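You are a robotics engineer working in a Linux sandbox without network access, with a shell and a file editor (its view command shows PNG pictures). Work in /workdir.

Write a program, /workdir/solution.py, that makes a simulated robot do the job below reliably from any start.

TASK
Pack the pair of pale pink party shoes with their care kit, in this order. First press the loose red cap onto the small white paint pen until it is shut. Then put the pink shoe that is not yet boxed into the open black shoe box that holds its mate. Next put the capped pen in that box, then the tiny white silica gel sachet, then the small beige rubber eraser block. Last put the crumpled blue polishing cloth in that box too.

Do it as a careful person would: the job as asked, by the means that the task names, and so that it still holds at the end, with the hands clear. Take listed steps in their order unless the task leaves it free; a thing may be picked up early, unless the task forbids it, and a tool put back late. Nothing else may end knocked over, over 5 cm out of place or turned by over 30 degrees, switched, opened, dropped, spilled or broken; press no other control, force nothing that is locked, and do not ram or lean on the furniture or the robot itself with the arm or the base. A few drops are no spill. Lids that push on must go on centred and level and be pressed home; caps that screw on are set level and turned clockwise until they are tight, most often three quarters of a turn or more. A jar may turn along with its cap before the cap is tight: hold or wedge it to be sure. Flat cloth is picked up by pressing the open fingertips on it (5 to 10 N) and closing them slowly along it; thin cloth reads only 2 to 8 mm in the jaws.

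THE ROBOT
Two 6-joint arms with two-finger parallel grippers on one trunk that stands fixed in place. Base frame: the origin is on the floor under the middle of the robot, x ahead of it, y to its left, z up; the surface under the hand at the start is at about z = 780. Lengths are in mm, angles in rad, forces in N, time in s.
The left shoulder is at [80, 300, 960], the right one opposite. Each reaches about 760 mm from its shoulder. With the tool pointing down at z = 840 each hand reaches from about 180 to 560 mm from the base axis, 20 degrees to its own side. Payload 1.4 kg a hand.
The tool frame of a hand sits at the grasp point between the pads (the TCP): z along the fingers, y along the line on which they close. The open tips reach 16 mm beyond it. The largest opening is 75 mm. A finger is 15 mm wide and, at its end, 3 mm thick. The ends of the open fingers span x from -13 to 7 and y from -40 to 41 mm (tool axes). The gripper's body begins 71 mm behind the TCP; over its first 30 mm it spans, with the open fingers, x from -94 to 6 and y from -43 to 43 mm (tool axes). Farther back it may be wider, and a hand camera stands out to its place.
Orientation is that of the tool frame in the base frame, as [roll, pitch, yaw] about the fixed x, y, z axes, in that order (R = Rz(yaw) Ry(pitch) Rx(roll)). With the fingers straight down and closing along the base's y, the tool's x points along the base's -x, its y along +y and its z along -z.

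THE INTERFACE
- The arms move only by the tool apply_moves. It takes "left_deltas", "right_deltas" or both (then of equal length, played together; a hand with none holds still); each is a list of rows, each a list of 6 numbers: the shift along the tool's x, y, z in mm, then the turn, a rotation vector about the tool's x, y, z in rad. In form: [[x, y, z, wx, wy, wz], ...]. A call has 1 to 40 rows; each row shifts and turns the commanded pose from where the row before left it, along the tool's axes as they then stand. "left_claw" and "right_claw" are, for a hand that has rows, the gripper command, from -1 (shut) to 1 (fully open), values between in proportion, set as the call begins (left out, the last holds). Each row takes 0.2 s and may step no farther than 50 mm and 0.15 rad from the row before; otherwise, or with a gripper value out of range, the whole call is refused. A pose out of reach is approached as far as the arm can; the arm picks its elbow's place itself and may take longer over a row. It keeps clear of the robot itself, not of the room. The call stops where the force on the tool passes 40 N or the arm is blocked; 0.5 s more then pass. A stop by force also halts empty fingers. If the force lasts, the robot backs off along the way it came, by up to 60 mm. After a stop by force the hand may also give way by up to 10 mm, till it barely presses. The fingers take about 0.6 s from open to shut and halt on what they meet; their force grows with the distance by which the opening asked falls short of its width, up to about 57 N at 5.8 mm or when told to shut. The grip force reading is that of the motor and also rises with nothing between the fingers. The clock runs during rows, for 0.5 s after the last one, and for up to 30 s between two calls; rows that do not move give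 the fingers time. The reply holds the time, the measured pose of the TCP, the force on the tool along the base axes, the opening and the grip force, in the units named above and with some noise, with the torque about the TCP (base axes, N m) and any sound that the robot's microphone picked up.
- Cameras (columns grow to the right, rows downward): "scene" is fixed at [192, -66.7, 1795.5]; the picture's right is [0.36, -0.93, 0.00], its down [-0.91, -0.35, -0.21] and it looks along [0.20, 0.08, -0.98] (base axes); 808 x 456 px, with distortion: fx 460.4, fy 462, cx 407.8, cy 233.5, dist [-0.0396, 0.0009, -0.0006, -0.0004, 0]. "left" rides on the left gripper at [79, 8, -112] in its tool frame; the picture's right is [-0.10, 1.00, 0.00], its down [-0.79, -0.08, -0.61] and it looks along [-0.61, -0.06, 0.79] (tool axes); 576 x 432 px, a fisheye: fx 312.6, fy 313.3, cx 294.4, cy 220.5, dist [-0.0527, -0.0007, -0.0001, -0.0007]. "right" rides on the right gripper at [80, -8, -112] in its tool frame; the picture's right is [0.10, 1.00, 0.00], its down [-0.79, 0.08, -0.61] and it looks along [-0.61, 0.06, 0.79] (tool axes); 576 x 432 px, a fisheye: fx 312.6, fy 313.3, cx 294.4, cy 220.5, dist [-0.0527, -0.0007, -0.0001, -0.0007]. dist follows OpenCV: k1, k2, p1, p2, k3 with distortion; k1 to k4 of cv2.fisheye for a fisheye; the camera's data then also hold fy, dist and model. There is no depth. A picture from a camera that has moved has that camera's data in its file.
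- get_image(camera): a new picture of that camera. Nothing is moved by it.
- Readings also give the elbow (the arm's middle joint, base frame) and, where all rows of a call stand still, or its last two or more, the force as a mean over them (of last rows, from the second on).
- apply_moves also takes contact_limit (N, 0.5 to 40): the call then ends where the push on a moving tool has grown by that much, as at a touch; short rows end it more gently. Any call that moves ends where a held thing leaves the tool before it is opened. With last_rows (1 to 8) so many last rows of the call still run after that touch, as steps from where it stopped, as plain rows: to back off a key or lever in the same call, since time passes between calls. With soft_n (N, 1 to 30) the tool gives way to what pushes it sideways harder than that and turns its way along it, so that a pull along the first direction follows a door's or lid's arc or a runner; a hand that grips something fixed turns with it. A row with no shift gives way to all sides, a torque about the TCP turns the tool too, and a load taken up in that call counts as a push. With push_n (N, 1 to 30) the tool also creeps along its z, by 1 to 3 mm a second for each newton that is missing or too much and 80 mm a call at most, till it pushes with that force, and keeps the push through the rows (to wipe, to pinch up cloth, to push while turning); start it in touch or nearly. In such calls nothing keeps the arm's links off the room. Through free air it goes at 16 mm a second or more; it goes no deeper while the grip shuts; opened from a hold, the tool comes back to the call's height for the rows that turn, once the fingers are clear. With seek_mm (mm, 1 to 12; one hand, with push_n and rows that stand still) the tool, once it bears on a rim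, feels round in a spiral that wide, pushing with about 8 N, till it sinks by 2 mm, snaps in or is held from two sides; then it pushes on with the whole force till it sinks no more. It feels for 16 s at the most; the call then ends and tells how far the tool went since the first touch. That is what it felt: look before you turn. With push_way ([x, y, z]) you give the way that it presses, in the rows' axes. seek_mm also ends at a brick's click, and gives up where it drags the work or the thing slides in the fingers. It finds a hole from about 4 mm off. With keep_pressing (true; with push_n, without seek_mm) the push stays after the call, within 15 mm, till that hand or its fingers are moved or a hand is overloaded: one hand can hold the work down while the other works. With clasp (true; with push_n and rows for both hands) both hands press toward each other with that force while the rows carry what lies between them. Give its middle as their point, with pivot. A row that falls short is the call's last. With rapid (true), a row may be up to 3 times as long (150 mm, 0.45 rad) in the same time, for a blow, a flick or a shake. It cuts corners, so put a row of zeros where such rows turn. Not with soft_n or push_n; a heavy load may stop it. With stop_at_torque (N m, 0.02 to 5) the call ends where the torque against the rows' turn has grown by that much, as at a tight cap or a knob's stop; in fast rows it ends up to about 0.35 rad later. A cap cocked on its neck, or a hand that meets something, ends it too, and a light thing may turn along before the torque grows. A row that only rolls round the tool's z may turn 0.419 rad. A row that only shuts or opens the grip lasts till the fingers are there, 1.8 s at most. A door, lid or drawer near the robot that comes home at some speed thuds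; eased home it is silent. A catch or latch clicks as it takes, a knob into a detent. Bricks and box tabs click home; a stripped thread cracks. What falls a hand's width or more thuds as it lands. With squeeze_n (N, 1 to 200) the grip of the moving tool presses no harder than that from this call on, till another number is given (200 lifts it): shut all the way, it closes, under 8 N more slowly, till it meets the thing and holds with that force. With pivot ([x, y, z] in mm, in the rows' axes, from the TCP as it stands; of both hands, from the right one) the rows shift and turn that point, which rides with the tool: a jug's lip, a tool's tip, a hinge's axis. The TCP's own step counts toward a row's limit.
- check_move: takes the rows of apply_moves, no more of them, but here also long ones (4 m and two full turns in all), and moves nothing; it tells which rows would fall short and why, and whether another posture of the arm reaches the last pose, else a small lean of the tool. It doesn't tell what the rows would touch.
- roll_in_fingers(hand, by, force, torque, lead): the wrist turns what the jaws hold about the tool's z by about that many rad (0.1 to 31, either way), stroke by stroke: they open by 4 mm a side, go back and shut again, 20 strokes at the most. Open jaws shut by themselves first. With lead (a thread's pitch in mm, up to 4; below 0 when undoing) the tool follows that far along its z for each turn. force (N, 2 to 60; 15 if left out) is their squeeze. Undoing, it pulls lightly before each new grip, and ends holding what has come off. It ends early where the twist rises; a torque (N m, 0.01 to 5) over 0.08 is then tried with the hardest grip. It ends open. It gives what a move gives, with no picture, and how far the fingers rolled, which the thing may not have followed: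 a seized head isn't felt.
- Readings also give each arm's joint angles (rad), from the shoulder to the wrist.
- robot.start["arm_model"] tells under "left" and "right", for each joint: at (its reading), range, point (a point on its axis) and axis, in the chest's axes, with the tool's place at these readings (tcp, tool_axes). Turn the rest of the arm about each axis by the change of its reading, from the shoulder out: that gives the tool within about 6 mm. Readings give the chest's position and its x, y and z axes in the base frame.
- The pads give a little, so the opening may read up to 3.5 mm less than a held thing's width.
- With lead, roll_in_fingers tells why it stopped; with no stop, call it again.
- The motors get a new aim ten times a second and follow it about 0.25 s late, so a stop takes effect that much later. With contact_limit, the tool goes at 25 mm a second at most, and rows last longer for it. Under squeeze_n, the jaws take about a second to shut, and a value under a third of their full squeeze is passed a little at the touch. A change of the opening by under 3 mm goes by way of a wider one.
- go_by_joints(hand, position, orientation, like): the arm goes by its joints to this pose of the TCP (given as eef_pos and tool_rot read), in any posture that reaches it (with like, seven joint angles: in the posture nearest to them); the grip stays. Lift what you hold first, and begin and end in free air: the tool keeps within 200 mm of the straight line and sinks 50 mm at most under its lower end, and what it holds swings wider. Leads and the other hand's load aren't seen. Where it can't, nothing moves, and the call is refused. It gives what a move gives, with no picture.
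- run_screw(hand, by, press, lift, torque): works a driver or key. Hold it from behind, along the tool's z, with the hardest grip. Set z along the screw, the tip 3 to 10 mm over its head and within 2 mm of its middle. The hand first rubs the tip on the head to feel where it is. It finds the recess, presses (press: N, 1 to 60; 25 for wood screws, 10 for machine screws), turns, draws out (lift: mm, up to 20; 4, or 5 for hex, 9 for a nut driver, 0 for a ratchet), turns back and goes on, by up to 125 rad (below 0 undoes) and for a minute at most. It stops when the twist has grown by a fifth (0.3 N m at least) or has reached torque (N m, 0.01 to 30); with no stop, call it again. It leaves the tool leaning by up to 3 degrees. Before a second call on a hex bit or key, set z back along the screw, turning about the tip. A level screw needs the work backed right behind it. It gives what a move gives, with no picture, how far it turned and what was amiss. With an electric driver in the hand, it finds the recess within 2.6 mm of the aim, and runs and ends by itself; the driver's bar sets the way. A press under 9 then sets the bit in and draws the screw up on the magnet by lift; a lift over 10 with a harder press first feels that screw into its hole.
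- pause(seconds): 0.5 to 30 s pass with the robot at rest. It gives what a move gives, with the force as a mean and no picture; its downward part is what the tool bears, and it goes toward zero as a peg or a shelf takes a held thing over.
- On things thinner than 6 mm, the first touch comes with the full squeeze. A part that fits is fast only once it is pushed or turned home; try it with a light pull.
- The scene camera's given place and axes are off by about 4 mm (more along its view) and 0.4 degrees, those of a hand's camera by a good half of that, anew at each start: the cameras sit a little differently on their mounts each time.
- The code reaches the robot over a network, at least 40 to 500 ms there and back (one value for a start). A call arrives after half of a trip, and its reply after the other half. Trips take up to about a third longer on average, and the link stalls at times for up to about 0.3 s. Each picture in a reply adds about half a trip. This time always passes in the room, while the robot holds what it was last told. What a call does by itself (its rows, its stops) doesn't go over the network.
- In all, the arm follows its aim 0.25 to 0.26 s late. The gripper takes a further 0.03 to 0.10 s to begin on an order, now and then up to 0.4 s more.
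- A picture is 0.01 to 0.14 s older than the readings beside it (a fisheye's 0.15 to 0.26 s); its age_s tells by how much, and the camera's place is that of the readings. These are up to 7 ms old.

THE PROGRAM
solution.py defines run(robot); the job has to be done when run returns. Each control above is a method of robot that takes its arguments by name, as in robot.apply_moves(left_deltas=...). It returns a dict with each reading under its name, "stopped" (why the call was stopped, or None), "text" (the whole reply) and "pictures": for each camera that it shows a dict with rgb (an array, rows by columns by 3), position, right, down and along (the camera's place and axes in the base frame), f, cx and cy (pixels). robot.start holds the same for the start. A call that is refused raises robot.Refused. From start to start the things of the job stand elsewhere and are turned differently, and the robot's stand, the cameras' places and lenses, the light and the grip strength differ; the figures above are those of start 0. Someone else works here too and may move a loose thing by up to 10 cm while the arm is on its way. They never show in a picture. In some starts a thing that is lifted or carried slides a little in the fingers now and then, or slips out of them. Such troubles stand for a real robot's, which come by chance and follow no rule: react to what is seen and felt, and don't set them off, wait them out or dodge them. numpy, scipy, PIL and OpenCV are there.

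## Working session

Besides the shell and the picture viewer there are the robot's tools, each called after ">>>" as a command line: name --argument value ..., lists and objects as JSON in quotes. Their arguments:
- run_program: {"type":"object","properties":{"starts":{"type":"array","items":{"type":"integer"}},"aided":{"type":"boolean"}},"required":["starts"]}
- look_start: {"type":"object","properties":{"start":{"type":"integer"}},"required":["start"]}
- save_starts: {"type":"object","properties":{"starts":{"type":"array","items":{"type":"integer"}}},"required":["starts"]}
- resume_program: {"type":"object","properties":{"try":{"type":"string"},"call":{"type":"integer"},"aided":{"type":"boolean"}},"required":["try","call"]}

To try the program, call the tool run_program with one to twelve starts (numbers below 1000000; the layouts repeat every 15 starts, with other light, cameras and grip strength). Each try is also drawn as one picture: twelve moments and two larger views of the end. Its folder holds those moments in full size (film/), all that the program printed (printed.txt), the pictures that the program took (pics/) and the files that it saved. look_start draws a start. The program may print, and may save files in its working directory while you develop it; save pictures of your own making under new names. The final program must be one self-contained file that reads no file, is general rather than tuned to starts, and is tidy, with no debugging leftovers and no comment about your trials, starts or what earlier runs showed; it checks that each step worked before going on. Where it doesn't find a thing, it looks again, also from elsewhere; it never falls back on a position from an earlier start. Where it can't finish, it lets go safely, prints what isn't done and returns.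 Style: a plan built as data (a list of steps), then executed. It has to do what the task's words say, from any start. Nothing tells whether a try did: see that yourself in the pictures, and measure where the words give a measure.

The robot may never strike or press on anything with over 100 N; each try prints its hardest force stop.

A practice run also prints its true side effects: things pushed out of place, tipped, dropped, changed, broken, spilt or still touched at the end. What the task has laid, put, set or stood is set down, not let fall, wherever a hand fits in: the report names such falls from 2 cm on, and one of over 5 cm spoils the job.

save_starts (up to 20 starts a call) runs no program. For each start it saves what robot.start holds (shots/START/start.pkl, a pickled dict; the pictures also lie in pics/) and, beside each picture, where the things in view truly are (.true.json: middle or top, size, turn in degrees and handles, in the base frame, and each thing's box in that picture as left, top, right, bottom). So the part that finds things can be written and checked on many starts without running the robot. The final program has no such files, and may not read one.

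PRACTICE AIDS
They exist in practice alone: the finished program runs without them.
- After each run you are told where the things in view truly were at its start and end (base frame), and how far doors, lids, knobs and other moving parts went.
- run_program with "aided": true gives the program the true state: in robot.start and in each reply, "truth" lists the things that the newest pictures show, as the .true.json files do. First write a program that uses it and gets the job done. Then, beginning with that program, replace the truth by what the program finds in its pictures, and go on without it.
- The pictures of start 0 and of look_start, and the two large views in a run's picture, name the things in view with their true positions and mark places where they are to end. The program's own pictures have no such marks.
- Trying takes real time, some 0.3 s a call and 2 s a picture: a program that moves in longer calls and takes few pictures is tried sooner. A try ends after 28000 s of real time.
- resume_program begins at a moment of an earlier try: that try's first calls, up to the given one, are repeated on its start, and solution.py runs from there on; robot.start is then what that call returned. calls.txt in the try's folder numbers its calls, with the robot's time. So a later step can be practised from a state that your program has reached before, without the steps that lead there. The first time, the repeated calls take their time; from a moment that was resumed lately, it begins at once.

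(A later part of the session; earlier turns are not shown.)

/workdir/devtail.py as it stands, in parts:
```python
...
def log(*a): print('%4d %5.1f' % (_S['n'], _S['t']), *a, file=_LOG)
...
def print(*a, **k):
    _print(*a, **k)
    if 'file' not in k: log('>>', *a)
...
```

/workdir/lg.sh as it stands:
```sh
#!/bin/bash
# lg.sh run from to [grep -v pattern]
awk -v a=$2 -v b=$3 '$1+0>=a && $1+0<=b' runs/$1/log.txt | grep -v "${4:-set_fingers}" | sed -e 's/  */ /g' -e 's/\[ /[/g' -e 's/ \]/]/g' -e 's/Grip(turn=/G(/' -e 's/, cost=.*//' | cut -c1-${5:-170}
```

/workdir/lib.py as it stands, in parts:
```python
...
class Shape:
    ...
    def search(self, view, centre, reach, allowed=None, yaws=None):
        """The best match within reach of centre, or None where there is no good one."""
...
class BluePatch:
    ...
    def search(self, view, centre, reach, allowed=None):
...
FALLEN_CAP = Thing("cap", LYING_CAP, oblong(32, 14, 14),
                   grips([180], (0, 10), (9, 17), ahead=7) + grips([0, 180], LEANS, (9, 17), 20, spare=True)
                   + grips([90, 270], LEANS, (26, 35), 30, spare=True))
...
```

```bash
cd /workdir; ./lg.sh 028_start27 180 260 "set_fingers\|survey\| move \| travel \| T \| place " | cut -c1-90; sed -i 's/(9, 17), ahead=7)/(9, 17), ahead=2)/' src/f_plan.py; ./build.sh; python3 -m pyflakes lib.py; awk 'length>120{print FILENAME": "FNR": "length}' lib.py; sed -n 1,330p src/h_job.py
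```

```text
 180 414.3 confirm (341 143 -177d s1.00) -> (340 142 -178d s0.99)
 183 420.9 touch_down above goal -1.8
 192 445.1 gauge False gap 36.7 aside 4.4 swing 0.6 shift [0. 0. 0.] nib [49.8 -0.3 10.9]
 195 447.9 gauge True gap 2.6 aside 20.3 swing 7.2 shift [0.8 3.8 -24.7] nib [52.7 -2.1 10
 198 453.3 gauge True gap 7.3 aside 3.7 swing 5.9 shift [2.9 5. -23.3] nib [52.2 -2.7 10.8
 201 458.5 gauge True gap 5.1 aside 2.3 swing 0.7 shift [1.7 4.3 -23.7] nib [52.4 -2.8 10.
 204 463.7 gauge True gap 5.9 aside 2.4 swing 1.9 shift [1.2 4. -23.8] nib [52.2 -2.7 10.8
 207 468.8 gauge True gap 4.8 aside 0.7 swing 2.5 shift [1.3 4.2 -23.3] nib [52.2 -2.1 10.
 209 473.9 bear gap -11.6 aside 1.2 swing 2.5 F [4.8 6.2]
 210 477.8 bear gap -22.6 aside 2.0 swing 4.2 F [2.7 1.3]
 210 477.8 slide_on True gap -22.6 aside 2.0 swing 4.2 shift [1.3 4.2 -23.3] nib [52.2 -2.
 211 481.7 !! apply_moves None ['heard: snap']
 211 481.7 bear gap -33.7 aside 5.7 swing 5.1 F [13.1 11.2]
 212 484.3 bear gap -20.4 aside 1.4 swing 3.8 F [4.7 2.]
 212 484.3 press True gap -20.4 aside 1.4 swing 3.8 shift [1.3 4.2 -23.3] nib [52.2 -2.1 1
 217 503.1 release pen [340.8 141.8 780.1]
 221 512.0 >> Done: press the cap onto the pen
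lib.py: 444: 121


# ---------------------------------------------------------------- the job

class Job:
    """What is known of the table, and what the hands can do on it."""

    TABLE_MIDDLE = np.array([500.0, 0.0])

    def __init__(self, robot):
        self.robot = robot
        readings = dict(robot.start)
        self.left, self.right = self.hands = Hand(robot, "left", readings), Hand(robot, "right", readings)
        self.loose = {OPEN_PEN, CAP, LOOSE_SHOE, GEL_SACHET, RUBBER, BLUE_CLOTH}
        self.places = {}  # of the loose things, as last seen
        self.box, self.scene, self.first_scene = None, None, None
        self.shoes = []  # in the box, as poses in its frame
        self.laid = []  # all else that a hand would meet in the box: (frame in the box's, solid)
        self.tried = []  # (thing, turn) of the grips so far
        self.let_go = set()  # things that left the fingers over the box

    # ---- looking

    def park(self, hand):
        """Take the hand out of the way and out of the scene camera's view."""
        rest = Frame(np.array([280, 400 * hand.sign, 1010.0]), pointing_down(0.4 * hand.sign))
        if np.linalg.norm(hand.goal.position - rest.position) > 30:
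            hand.travel(rest, hand.load.thing.carry if hand.load else Hand.CRUISE)

    def in_box(self, points, margin=0.0):
        return (abs(self.box.from_base(points)[..., :2]) < BOX_INNER + margin).all(-1)

    def changed(self, points):
        """Where the table no longer looks as it did at first; a fallen thing can only lie there, or hidden."""
        return self.scene.sample(self.scene.changed_from(self.first_scene), points) > 0.5

    def search(self, view, thing):
        """Where a loose thing lies, in a picture."""
        reach = 800 if thing is BLUE_CLOTH else 620

        def allowed(points):
            radii = [np.linalg.norm((points - hand.shoulder)[..., :2], axis=-1) for hand in self.hands]
            near = np.minimum(*radii) < reach
            if thing is FALLEN_CAP:
                near &= np.linalg.norm(points - Capping.MEETINGS[CAP], axis=-1) < 380
                return near & (self.changed(points) | self.in_box(points, 40))
            if thing in self.let_go:
                near &= self.changed(points) & ~self.in_box(view.cast(points, BOX_RIM), 6)
            return near & ~self.in_box(points, 10)

        return thing.shape.search(view, self.TABLE_MIDDLE, 440, allowed)

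    def boxed_shoes(self):
        yaws = self.box.yaw + np.radians([end + turn_ for end in (0, 180) for turn_ in range(-16, 17, 8)])
        lanes = (self.box.to_base([0, side * 38, 0])[:2] for side in (1, -1))
        found = [BOXED_SHOE.search(self.scene, lane, 20, yaws=yaws) for lane in lanes]
        found = sorted((pose for pose in found if pose), key=lambda pose: -pose.score)
        if len(found) == 2 and found[0].distance(found[1]) < 45:
            found.pop()
        return [Pose(*self.box.from_base(pose.frame.position)[:2], pose.yaw - self.box.yaw) for pose in found]

    def survey(self):
        """Park the hands and see with the scene camera where everything is."""
        for hand in self.hands:
            self.park(hand)
        self.scene = View(self.robot.get_image(camera="scene")["pictures"]["scene"])
        box = BOX.search(self.scene, self.TABLE_MIDDLE, 300)
        if box is None:
            raise Trouble("the shoe box is not seen")
        self.box, self.first_scene = box, self.first_scene or self.scene
        if self.let_go <= {LOOSE_SHOE}:  # later the shoes are partly covered
            shoes = self.boxed_shoes()
            if len(shoes) == 2 or not self.let_go:
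                self.shoes = shoes
            if len(shoes) == 2 and self.let_go:
                self.loose.discard(LOOSE_SHOE)
        held = [hand.load.thing.name for hand in self.hands if hand.holds()]
        self.places = {thing: self.search(self.scene, thing) for thing in self.loose if thing.name not in held}

    def lookout(self, hand, height=955, ahead=-55, aside=165):
        """A frame beside the box from which the hand sees its rim and the table."""
        return hand.overhead(Frame(self.box.to_base([ahead, aside * hand.sign, 0]), DOWN), height)

    def sight_box(self, hand):
        """Calibrate the hand on the box's rim."""
        height = hand.load.thing.carry if hand.load else 955
        for ahead, aside in ((-55, 165), (-100, 110)):
            frame = self.lookout(hand, height, ahead, aside)
            hand.travel(frame, height)
            if hand.calibrate(self.box):
                return
        raise Trouble(f"the {hand.side} hand does not see the box where it was")

    def locate(self, thing):
        """Where a loose thing lies. What the scene camera misses, the hands look for."""
        for hand, (ahead, aside) in product(self.hands, ((-55, 165), (-130, 260), (40, 260))):
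            if self.places.get(thing) is None and not hand.load:
                hand.travel(self.lookout(hand, 1000, ahead, aside), opening=75)
                hand.calibrate(self.box)
                self.places[thing] = self.search(hand.look(), thing)
        if self.places.get(thing) is None:
            raise Unseen(f"the {thing.name} is not found")
        return self.places[thing]

    def terrain(self, without="", box_shut=False):
        boxed = [(Frame(at_height(pose.xy, BOX_FLOOR + 3 - TABLE), yawed(pose.yaw)), SHOE_SOLID) for pose in self.shoes]
        solids = [(self.box.frame @ frame, solid) for frame, solid in boxed + self.laid]
        solids += [(pose.frame, thing.solid) for thing, pose in self.places.items() if pose and thing.name != without]
        return Terrain(self.scene, self.box, solids + [(self.box.frame, RIM)] * box_shut)

    # ---- handling

    def pick(self, thing, *hands):
        """Pick the thing up with one of these hands, by preference the first, and return that hand."""
        pose = self.locate(thing)
        terrain = self.terrain(thing.name, box_shut=not self.in_box(pose.frame.position))
        hand, grip = terrain.choose_grip(hands, thing, pose, self.tried)
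        self.tried.append((thing, grip.turn))
        for other in self.hands:
            if other is not hand and not other.load:
                self.park(other)
        if hand.doubt is Hand.FIRST_DOUBT:
            self.sight_box(hand)
        for height in thing.looks:
            grasp = thing.grasp(pose, grip)
            back = grip.back * unit(at_height(grasp.rotation[:, 0], 0))
            hover = hand.overhead(grasp.shifted(back), grasp.position[2] + height)
            if height == thing.looks[0]:
                hand.travel(hover, opening=75)
            hand.place(hover)
            pose = thing.shape.confirm(hand.look(), pose)
            if pose is None:
                raise Unseen(f"the {thing.name} is not where it was seen")
        grasp = thing.grasp(pose, grip)
        if grip.back:
            hand.move(hand.overhead(grasp, hover.position[2]))
        hand.place(grasp.shifted(12 * UP if thing.flat else 0), 0.8, opening=grip.opening)
        if thing.flat:
            hand.touch_down(grasp.shifted(3 * UP))
        if hand.frame.position[2] > grasp.position[2] + (20 if thing.flat else 9):
            raise Trouble(f"the fingers met something above the {thing.name}")
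        held = hand.frame.inverse @ pose.frame
        hand.set_fingers(0, 8, squeeze_n=20)
        hand.set_fingers(0, 2, squeeze_n=200)
        hand.load = Load(thing, grip, held.shifted([0, -held.to_base(thing.spot)[1], 0]), grasp)
        self.places[thing] = None
        self.check_load(hand, thing)
        hand.move(hand.overhead(grasp, grasp.position[2] + 35), step=10)
        self.check_load(hand, thing)
        return hand

    @staticmethod
    def check_load(hand, thing):
        if not hand.holds():
            raise Trouble(f"the {thing.name} is not in the fingers, which read {hand.width} mm")

    def release(self, hand):
        """Open the fingers just enough, and draw them straight up."""
        thing, hand.load = hand.load.thing, None
        if self.in_box(hand.frame.position):
            self.let_go.add(thing)
        hand.set_fingers(hand.width + (35 if thing is BLUE_CLOTH else 10), 5)
        hand.move(hand.overhead(hand.goal, hand.frame.position[2] + 45), step=8)

    def put_down(self, hand, grasp=None):
        """Set the load down on the table: where it was taken, if no other frame of the hand is given."""
        grasp = grasp or hand.load.taken_at
        hand.travel(grasp.shifted(20 * UP), hand.load.thing.carry)
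        hand.move(grasp.shifted(-3 * UP), step=5)
        self.release(hand)

    def lay_out(self, hand, taker):
        """Lay the load down in the open, turned so as to suit the taker."""
        thing = hand.load.thing
        pose = self.terrain(thing.name).choose_lay(hand, taker)
        self.put_down(hand, pose.frame @ hand.load.frame.inverse)
        self.places[thing] = pose

    def recover(self):
        """After trouble: free the fingers, rise, and make sure of the commanded frames."""
        for hand in self.hands:
            had = hand.load
            if had and not hand.holds() and self.in_box(hand.frame.position):
                self.let_go.add(had.thing)
            if not hand.load:
                hand.set_fingers(hand.width + 12)
        for hand in reversed(self.hands):
            hand.move(hand.overhead(hand.goal, hand.load.thing.carry if hand.load else Hand.CRUISE), step=15)
            self.park(hand)
            if hand.adrift:
                hand.anchor()

    def give_up(self):
        """Set down what the hands hold, and take them away."""
        with contextlib.suppress(Trouble):
            self.recover()
        for hand in reversed(self.hands):
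            with contextlib.suppress(Trouble):
                if hand.holds():
                    self.put_down(hand)
                self.park(hand)

    # ---- the steps

    @staticmethod
    def tell_ends(hand):
        """Turn the frame of the held fallen cap so that its x points to its mouth, where one end is in sight."""
        load = hand.load
        ahead = load.frame.rotation[0, 0]
        if abs(ahead) > 0.5:
            cap = hand.frame @ load.frame
            is_mouth = hollowness(hand.look(), cap.to_base([16 * np.sign(ahead), 0, 6.9]), cap.rotation[:, 0]) > 0.15
            if is_mouth != (ahead > 0):
                load.frame = load.frame @ Frame(np.zeros(3), yawed(np.pi))

    def take_lying(self, thing, taker, *helpers):
        """Take the open pen or the fallen cap with its open end toward the camera, laying it out anew if need be."""
        for _ in range(4):
            hand = self.pick(thing, taker, *helpers)
            if thing is FALLEN_CAP:
                self.tell_ends(hand)
            if hand is taker and not hand.load.grip.spare and hand.load.frame.rotation[0, 0] > 0:
                return
            self.lay_out(hand, taker)
            helpers = ()
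        raise Trouble(f"the {thing.name} could not be taken the right way round")

    def take_cap(self):
        """Take the cap with the right hand, whether it still stands or has fallen over."""
        forms = sorted(self.loose & {CAP, FALLEN_CAP}, key=lambda cap: (not self.places.get(cap), cap is not CAP))
        self.loose.add(FALLEN_CAP)
        for cap in forms:
            with contextlib.suppress(Unseen):
                return self.pick(cap, self.right) if cap is CAP else self.take_lying(cap, self.right, self.left)
        raise Trouble("the cap is not where it was seen")

    def cap_pen(self, thing):
        if not self.right.load:
            if self.left.load:
                self.lay_out(self.left, self.left)
                self.survey()
            self.take_cap()
            self.right.travel(Frame(np.array([330, -75, 1000.0]), pointing_down(0.9, 25)))
            self.check_load(self.right, CAP)
        if not self.left.load:
            self.take_lying(OPEN_PEN, self.left)
        if not Capping(self.left, self.right).join():
            raise Trouble("the cap did not go on")
        self.loose = self.loose - {OPEN_PEN, CAP, FALLEN_CAP} | {thing}
        self.park(self.right)
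        self.put_down(self.left)

    def is_capped(self, thing):
        return thing in self.loose

    def take(self, thing):
        """The hand that holds the thing, having picked it up if need be."""
        for hand in self.hands:
            if hand.load and hand.load.thing is thing:
                return hand
            if hand.load:
                self.put_down(hand)
                self.survey()
        pose = self.locate(thing)
        return self.pick(thing, *sorted(self.hands, key=lambda hand: np.linalg.norm(pose.xy - hand.shoulder[:2])))

    def pack_shoe(self, thing):
        if len(self.shoes) != 1:
            raise Trouble("the shoe in the box is not seen")
        hand, mate = self.take(thing), self.shoes[0]
        side, facing = -np.sign(mate.y), 1 if hand.load.grip.turn == 0 else -1
        alongside = facing * np.cos(mate.yaw) > 0
        lane = (mate.y + side * (38 + BOX_INNER[1])) / 2 - side * (6 if alongside else 4)
        resting = Pose(4, lane, np.pi if facing < 0 else 0)
        goal = (self.box.frame @ Frame(at_height(resting.xy, BOX_FLOOR - TABLE), yawed(resting.yaw))
                @ hand.load.frame.inverse)
        self.sight_box(hand)
        # The wide front of the shoe passes the rim turned toward the middle of the box.
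        for degrees in (5, 9, 1) if alongside else (3, 7, -1):
            inward = goal.turned(-side * facing * np.radians(degrees) * UP, goal.position)
            hand.travel(hand.overhead(inward, thing.carry), thing.carry)
            hand.calibrate(self.box)
            hand.place(inward.shifted(105 * UP))
            if hand.sink(((inward, 80), (inward, 60), (inward, 40), (goal, 20), (goal, 0)), 28):
                self.check_load(hand, thing)
                self.shoes.append(resting)
                return self.release(hand)
        raise Trouble("the shoe caught on its way into the box")

    def is_shoe_boxed(self, thing):
        return self.is_boxed(thing) and len(self.shoes) == 2

    def pack(self, thing):
        hand = self.take(thing)
        self.sight_box(hand)
        for leeway in (12, 16, 22):
            goal = self.terrain().choose_spot(hand, self.box)
            hand.travel(hand.overhead(goal, thing.carry), thing.carry)
            hand.calibrate(self.box)
            hand.place(hand.overhead(goal, max(BOX_RIM + 45, goal.position[2] + 20)))
            hand.place(goal.shifted(18 * UP), 0.7)
            self.check_load(hand, thing)
            hand.touch_down(goal)
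            # Whether the thing stays or the hand was held up, the place is taken.
            self.laid.append((self.box.frame.inverse @ hand.frame @ hand.load.frame, thing.solid))
            if hand.frame.position[2] < goal.position[2] + leeway:
                return self.release(hand)
        raise Trouble(f"the {thing.name} met something high in the box")

    def is_boxed(self, thing):
        """Whether the thing was let go over the box and is nowhere on the table."""
        if self.places.get(thing) is not None:
            self.let_go.discard(thing)
        return thing in self.let_go


@dataclass(frozen=True)
class Step:
    words: str
    action: object
    check: object
    thing: Thing


PLAN = [
    Step("press the cap onto the pen", Job.cap_pen, Job.is_capped, SHUT_PEN),
    Step("put the shoe into the box", Job.pack_shoe, Job.is_shoe_boxed, LOOSE_SHOE),
    Step("put the pen into the box", Job.pack, Job.is_boxed, SHUT_PEN),
    Step("put the sachet into the box", Job.pack, Job.is_boxed, GEL_SACHET),
    Step("put the eraser into the box", Job.pack, Job.is_boxed, RUBBER),
python3.13: No module named pyflakes
```

```bash
cd /workdir; grep -h "calibrate" runs/02[012]_*/log.txt | awk '{print $4,$5}' | sort | uniq -c; grep "calibrate . False" runs/02[012]_*/log.txt | cut -c1-110 | head -20; grep ">>" runs/01[5-9]_*/log.txt runs/02[012]_*/log.txt | grep -v "Done:" | cut -c1-190 | head -50
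```

```text
     11 l False
    223 l True
     13 r False
    168 r True
runs/020_start10/log.txt: 143 310.5 calibrate l False [500.3 -50.3 948.7] [-1.4 -0.3  0.3] [-1.2 -0.2 -1.1]
runs/020_start13/log.txt: 157 323.7 calibrate l False [480.9 -43.7 935.6] [-9.   1.9 -3.2] [ 3.  -2.   2.8]
runs/020_start15/log.txt: 230 530.2 calibrate r False [ 334.7 -190.8 1029.7] [2.3 0.1 0.3] [-0.1 -1.5 -0.4]
runs/020_start15/log.txt: 232 532.6 calibrate r False [ 297.6 -137.9 1031.1] [2.3 0.1 0.3] [-0.1 -1.5 -0.4]
runs/020_start16/log.txt: 220 469.0 calibrate r False [ 343.7  -86.7 1031.3] [-1.3  5.2 -0. ] [-3.  -2.6 -1.7]
runs/020_start17/log.txt:  91 189.0 calibrate l False [473.8 -46.7 949. ] [12.2 14.7 -1.5] [ 3.5 -0.5  0.4]
runs/020_start17/log.txt: 114 236.8 calibrate l False [585.  -56.2 950.1] [13.9 16.8 -2.2] [ 3.9 -0.3  0.4]
runs/020_start17/log.txt: 136 281.2 calibrate l False [580.  -41.7 948.7] [14.4 16.8 -2.8] [ 4.  -0.2  0.4]
runs/020_start18/log.txt: 100 232.3 calibrate r False [481.8 -33.8 981.4] [ 3.6 -6.6  0.2] [-1.6 -0.4  0.9]
runs/020_start21/log.txt: 111 219.9 calibrate r False [488.6 -36.9 981.3] [ 6.3 -9.9 -0.4] [ 1.9 -0.3 -1.7]
runs/020_start8/log.txt:  94 195.1 calibrate r False [478.2 -34.  980. ] [1.8 0.3 0.2] [-3.1 -0.1 -0.1]
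runs/021_start22/log.txt:  71 181.7 calibrate r False [487.8 -21.2 983.7] [6.9 4.6 0.1] [-1.2 -0.1 -0.5]
runs/021_start23/log.txt:  68 165.1 calibrate r False [482.  -23.8 982.2] [4.6 5.4 3.5] [-3.2 -0.2 -0. ]
runs/021_start28/log.txt:  21  51.3 calibrate l False [364.5 110.  955.4] [0. 0. 0.] [0. 0. 0.]
runs/021_start28/log.txt: 180 446.2 calibrate r False [ 419.4  -64.6 1030.8] [ 0.6 -6.4  7.9] [ 2.2 -2.1 -0.6]
runs/021_start36/log.txt:  77 174.5 calibrate r False [476.8 -14.8 984. ] [-10.3   6.    0.5] [ 1.3 -1.2 -1.2]
runs/022_start33/log.txt:  80 170.0 calibrate r False [487.9 -29.9 981.6] [-1.1 -2.1  0.5] [-1.7 -0.7  0.4]
runs/022_start34/log.txt: 169 375.6 calibrate r False [ 408.3  -67.7 1027.2] [ -1.1 -10.7  -0. ] [4.1 2.1 1.8]
runs/022_start37/log.txt:  73 156.2 calibrate r False [481.7 -22.4 981.8] [-3.6  1.7  0.6] [-1.2 -0.4 -0.8]
runs/022_start37/log.txt: 148 309.2 calibrate l False [399.3 -24.6 946. ] [ 6.1 11.5 -7.8] [ 3.3 -0.2  0.8]
runs/015_start0/log.txt:  19  42.8 >> press the cap onto the pen: the cap is not in the fingers, which read 4.6 mm
runs/015_start0/log.txt:  55 133.3 >> press the cap onto the pen: the cap's mouth is not seen
runs/015_start0/log.txt:  68 167.3 >> press the cap onto the pen: the cap's mouth is not seen
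runs/015_start0/log.txt:  81 201.8 >> press the cap onto the pen: the cap's mouth is not seen
runs/015_start0/log.txt:  94 236.5 >> press the cap onto the pen: the cap's mouth is not seen
runs/015_start0/log.txt: 108 274.3 >> Not done: press the cap onto the pen; put the shoe into the box; put the pen into the box; put the sachet into the box; put the eraser into the box; put
runs/015_start1/log.txt:  59 112.8 >> press the cap onto the pen: a move was refused: row 8 steps farther than a row can; nothing moved
runs/015_start1/log.txt:  92 176.1 >> press the cap onto the pen: a move was refused: row 8 steps farther than a row can; nothing moved
runs/015_start1/log.txt: 125 237.2 >> press the cap onto the pen: the cap did not go on
runs/015_start1/log.txt: 158 300.0 >> press the cap onto the pen: a move was refused: row 8 steps farther than a row can; nothing moved
runs/015_start1/log.txt: 185 355.8 >> press the cap onto the pen: a move was refused: row 8 steps farther than a row can; nothing moved
runs/015_start1/log.txt: 199 389.6 >> Not done: press the cap onto the pen; put the shoe into the box; put the pen into the box; put the sachet into the box; put the eraser into the box; put
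runs/017_start2/log.txt: 132 295.6 >> put the eraser into the box: the eraser is not where it was seen
runs/017_start2/log.txt: 149 331.6 >> put the eraser into the box: the eraser is not in the fingers, which read 0.0 mm
runs/017_start2/log.txt: 157 345.2 >> FAILED: put the eraser into the box
runs/017_start2/log.txt: 162 360.4 >> put the cloth into the box: the fingers met something above the cloth
runs/017_start2/log.txt: 173 383.4 >> put the cloth into the box: the cloth is not where it was seen
runs/017_start2/log.txt: 181 396.5 >> FAILED: put the cloth into the box
runs/017_start4/log.txt:  97 209.5 >> put the shoe into the box: the shoe in the box is not seen
runs/017_start4/log.txt: 104 219.9 >> put the shoe into the box: the shoe in the box is not seen
runs/017_start4/log.txt: 104 219.9 >> FAILED: put the shoe into the box
runs/017_start5/log.txt:  88 200.1 >> put the shoe into the box: the shoe in the box is not seen
runs/017_start5/log.txt:  95 211.3 >> put the shoe into the box: the shoe in the box is not seen
runs/017_start5/log.txt:  95 211.3 >> FAILED: put the shoe into the box
runs/017_start5/log.txt: 167 401.1 >> put the eraser into the box: the eraser is not where it was seen
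runs/017_start5/log.txt: 178 426.2 >> put the eraser into the box: the eraser is not where it was seen
runs/017_start5/log.txt: 178 426.2 >> FAILED: put the eraser into the box
runs/017_start6/log.txt:  90 191.8 >> put the shoe into the box: the shoe in the box is not seen
runs/017_start6/log.txt:  97 203.4 >> put the shoe into the box: the shoe in the box is not seen
runs/017_start6/log.txt:  97 203.4 >> FAILED: put the shoe into the box
runs/017_start6/log.txt: 125 272.1 >> put the sachet into the box: the sachet is not where it was seen
runs/017_start6/log.txt: 150 331.4 >> put the sachet into the box: the sachet met something high in the box
runs/017_start6/log.txt: 157 344.5 >> FAILED: put the sachet into the box
runs/017_start7/log.txt:  82 180.7 >> put the shoe into the box: the shoe in the box is not seen
runs/017_start7/log.txt:  89 190.9 >> put the shoe into the box: the shoe in the box is not seen
runs/017_start7/log.txt:  89 190.9 >> FAILED: put the shoe into the box
runs/017_start7/log.txt: 182 406.8 >> put the cloth into the box: the cloth is not where it was seen
runs/017_start7/log.txt: 193 428.1 >> put the cloth into the box: the cloth is not where it was seen
runs/017_start7/log.txt: 193 428.1 >> FAILED: put the cloth into the box
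runs/020_start11/log.txt: 132 295.6 >> put the eraser into the box: the eraser is not where it was seen
runs/020_start11/log.txt: 143 320.8 >> put the eraser into the box: the eraser is not where it was seen
runs/020_start11/log.txt: 154 346.5 >> put the eraser into the box: the eraser is not where it was seen
runs/020_start11/log.txt: 160 358.5 >> FAILED: put the eraser into the box
runs/020_start12/log.txt:  83 164.3 >> put the shoe into the box: the shoe caught on its way into the box
runs/020_start12/log.txt:  96 189.4 >> put the shoe into the box: the shoe caught on its way into the box
runs/020_start12/log.txt: 109 214.5 >> put the shoe into the box: the shoe caught on its way into the box
runs/020_start12/log.txt: 114 223.9 >> FAILED: put the shoe into the box
runs/020_start13/log.txt:  81 167.6 >> put the shoe into the box: the shoe caught on its way into the box
runs/020_start13/log.txt:  94 193.0 >> put the shoe into the box: the shoe caught on its way into the box
runs/020_start13/log.txt: 108 219.8 >> put the shoe into the box: the shoe caught on its way into the box
```

```bash
cd /workdir; python3 - <<'EOF'
import glob,re,numpy as np
for f in sorted(glob.glob('runs/01[5-9]_*/log.txt')+glob.glob('runs/02[012]_*/log.txt')):
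    T={}; handled=set(); out=[]
    for l in open(f):
        m=re.search(r'^\s*(\d+)\s+(\S+)\s+T (\w+) \[(.*?)\]',l)
        if m:
            k=m.group(3); v=np.array(m.group(4).split(),float)
            if k in T and np.linalg.norm(v[:2]-T[k][:2])>15 and abs(v[2]-T[k][2])<4 and (k not in handled): out.append(f'{m.group(1)} {k} {T[k].astype(int)}->{v.astype(int)}')
            if k in T and abs(v[2]-T[k][2])>=10: handled.add(k)
            T[k]=v
    if out: print(f[5:-8],out[:3])
EOF
grep -l "left the tool" runs/0[12]*/log.txt; grep -h "left the tool" runs/020_start16/log.txt | cut -c1-150; ./lg.sh 020_start16 62 90 "set_fingers" | cut -c1-140
```

```text
017_start2 ['130 eraser [559 140 788 178   0]->[572 197 788 172   0]']
017_start6 ['124 sachet [328 201 781  96   0]->[330 150 781  79   0]']
020_start14 ['13 pen [345 138 786 -88  90]->[398 175 786 -87  90]']
020_start15 ['179 mate [412 -56 838 -94   1]->[428 -63 839 -91   2]']
020_start16 ['228 box [411 -57 783 -92   0]->[404 -72 783 -91   0]', '228 mate [ 390  -96  838 -100    0]->[ 385 -113  838  -97    0]']
020_start21 ['120 box [406 -59 784 -91   0]->[ 418  -88  784 -101    0]', '125 mate [402 -98 838 -94   0]->[ 406 -132  839 -103    1]', '221 mate [ 406 -132  839 -100    1]->[ 440 -149  839  -89    1]']
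021_start24 ['15 pen [345 188 786 -88  90]->[393 204 786 -88  90]']
021_start28 ['13 pen [345 138 786 -88  90]->[387 196 786  95  90]', '176 cloth [ 709 -207  788    0    0]->[ 682 -211  790    0    0]']
021_start32 ['161 cloth [ 754 -208  789    0    0]->[ 736 -211  791    0    0]']
022_start34 ['13 pen [345 138 786 -88  90]->[397 144 786 -88  90]']
022_start37 ['13 pen [345 138 786 -88  90]->[304 146 786 -88  90]']
022_start44 ['13 pen [345 138 786 -88  90]->[428 166 786 -87  90]']
runs/020_start16/log.txt
runs/021_start27/log.txt
  72 149.0    !! apply_moves stopped in row 11 (right hand): the held thing left the tool; the commanded pose is now the measured one ['stopped in row
  72 149.0 >> put the shoe into the box: a move was stopped: stopped in row 11 (right hand): the held thing left the tool; the commanded pose is now t
 62 125.2 survey (412 -55 -1d s1.02) ['(-3 -34 -7d s0.00)'] {'capped pen': '(348 143 -176d s0.94)', 'shoe': '(373 -218 -11d s0.68)', 'sachet
 62 125.2 >> Done: press the cap onto the pen
 62 125.2 choose_grip shoe right G(0, lean=10, width=(46, 69)
 63 131.6 travel r [301.9 -200.5 943.8] lag [-1.3 0.5 -1.2] [0.1 0.5 0.2] w 74.8
 64 134.0 place r [302.8 -201.3 943.8] lag [-0.4 -0.3 -1.2] [-0.1 0.1 0.2] w 74.8
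 65 134.0 confirm (373 -218 -11d s0.68) -> (371 -224 -11d s0.56)
 66 137.8 place r [300.6 -208.3 839.1] lag [-0.5 -0.7 -0.9] [0.1 0.1 -0.1] w 74.8
 67 140.0 T shoe [363 -218 836 -99 4] 
 69 143.2 T shoe [357 -221 862 -99 3] 
 69 143.2 move r [294.9 -210.4 867.2] lag [-6.2 -2.8 -7.8] [-0.6 1.6 -0.2] w 55.4
 70 146.0 T shoe [414 -217 965 -89 10] 
 70 146.0 travel r [351.6 -219.9 981.1] lag [-2. -1.2 -3.9] [-0.6 0.1 0.] w 55.4
 71 146.0 calibrate r True [351.5 -217.8 980.9] [-2.1 7.3 0.9] [-3.1 -2. -1.9]
 72 149.0 T shoe [387 -76 879 -66 10] 
 72 149.0 T mate [400 -91 838 -101 0] 
 72 149.0 !! apply_moves stopped in row 11 (right hand): the held thing left the tool; the commanded pose is now the measured one ['stopped 
 72 149.0 >> put the shoe into the box: a move was stopped: stopped in row 11 (right hand): the held thing left the tool; the commanded pose
 75 153.5 move r [338. -11.1 982.2] lag [-0.4 -0.5 -0.9] [-0.3 -0.2 0.2] w 12.0
 76 158.4 travel r [281.6 -401.1 1009.4] lag [1.6 -1.1 -0.6] [-0.4 0.2 -0.2] w 12.0
 78 160.2 move l [282.6 401.3 1007.8] lag [2.6 1.3 -2.2] [0.2 -0.2 -0.1] w 33.2
 79 160.2 survey (412 -56 -1d s0.94) ['(-3 -34 -7d s0.00)'] {'capped pen': '(348 143 -176d s0.94)', 'shoe': None, 'sachet': '(496 237 167d s
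 80 166.8 travel l [338. 127.3 997.4] lag [-2.3 4.2 -2.6] [0.2 0.1 -0.3] w 74.6
 82 171.2 travel l [285.3 401.7 1004.7] lag [5.3 1.7 -5.3] [0.3 0.1 -0.3] w 74.6
 83 174.6 travel l [288.1 207.6 996.4] lag [0.8 0.9 -3.6] [0.1 -0. -0.3] w 74.6
 85 178.7 travel l [280. 400. 1005.] lag [0. 0. -5.] [0.7 0.4 -0.3] w 74.6
 86 181.9 travel l [424. 213.1 1001.5] lag [-2.2 2. 1.5] [0.1 -0.3 -0.2] w 74.6
 88 185.6 travel l [283.7 398.2 1008.3] lag [3.7 -1.8 -1.7] [0.3 0. -0.] w 74.6
 89 188.9 travel r [343.7 -222.1 1000.] lag [-3. -0.5 0.] [0.2 0.2 0.] w 74.7
```

```bash
cd /workdir; ls; wc -l src/*.py lib.py devtail.py; cat build.sh mk.sh
```

```text
__pycache__
boxes.py
build.sh
dbg.py
dev.py
devtail.py
geo.py
kin.py
lg.sh
lib.py
mk.sh
mock.py
mont.py
off.py
pics
runs
shots
sm.py
solution.py
src
src_v1
src_v2
src_v3
start0
t1.py
t10.py
t11.py
t12.py
t13.py
t14.py
t15.py
t16.py
t17.py
t18.py
t19.py
t2.py
t20.py
t21.py
t22.py
t23.py
t24.py
t3.py
t4.py
t5.py
t6.py
t7.py
t8.py
t9.py
t_scene.py
tg.py
tg2.py
view
vis.py
   134 src/a_head.py
   325 src/b_view.py
   104 src/c_edges.py
    89 src/d_arm.py
   194 src/e_hand.py
   185 src/f_plan.py
   154 src/g_cap.py
   362 src/h_job.py
  1547 lib.py
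    98 devtail.py
  3192 total
#!/bin/bash
cd /workdir; cat src/[a-z]_*.py > lib.py
#!/bin/bash
cd /workdir; ./build.sh; cat lib.py devtail.py > solution.py; [ -n "$1" ] && echo "$1" >> solution.py; python3 -m py_compile solution.py
```

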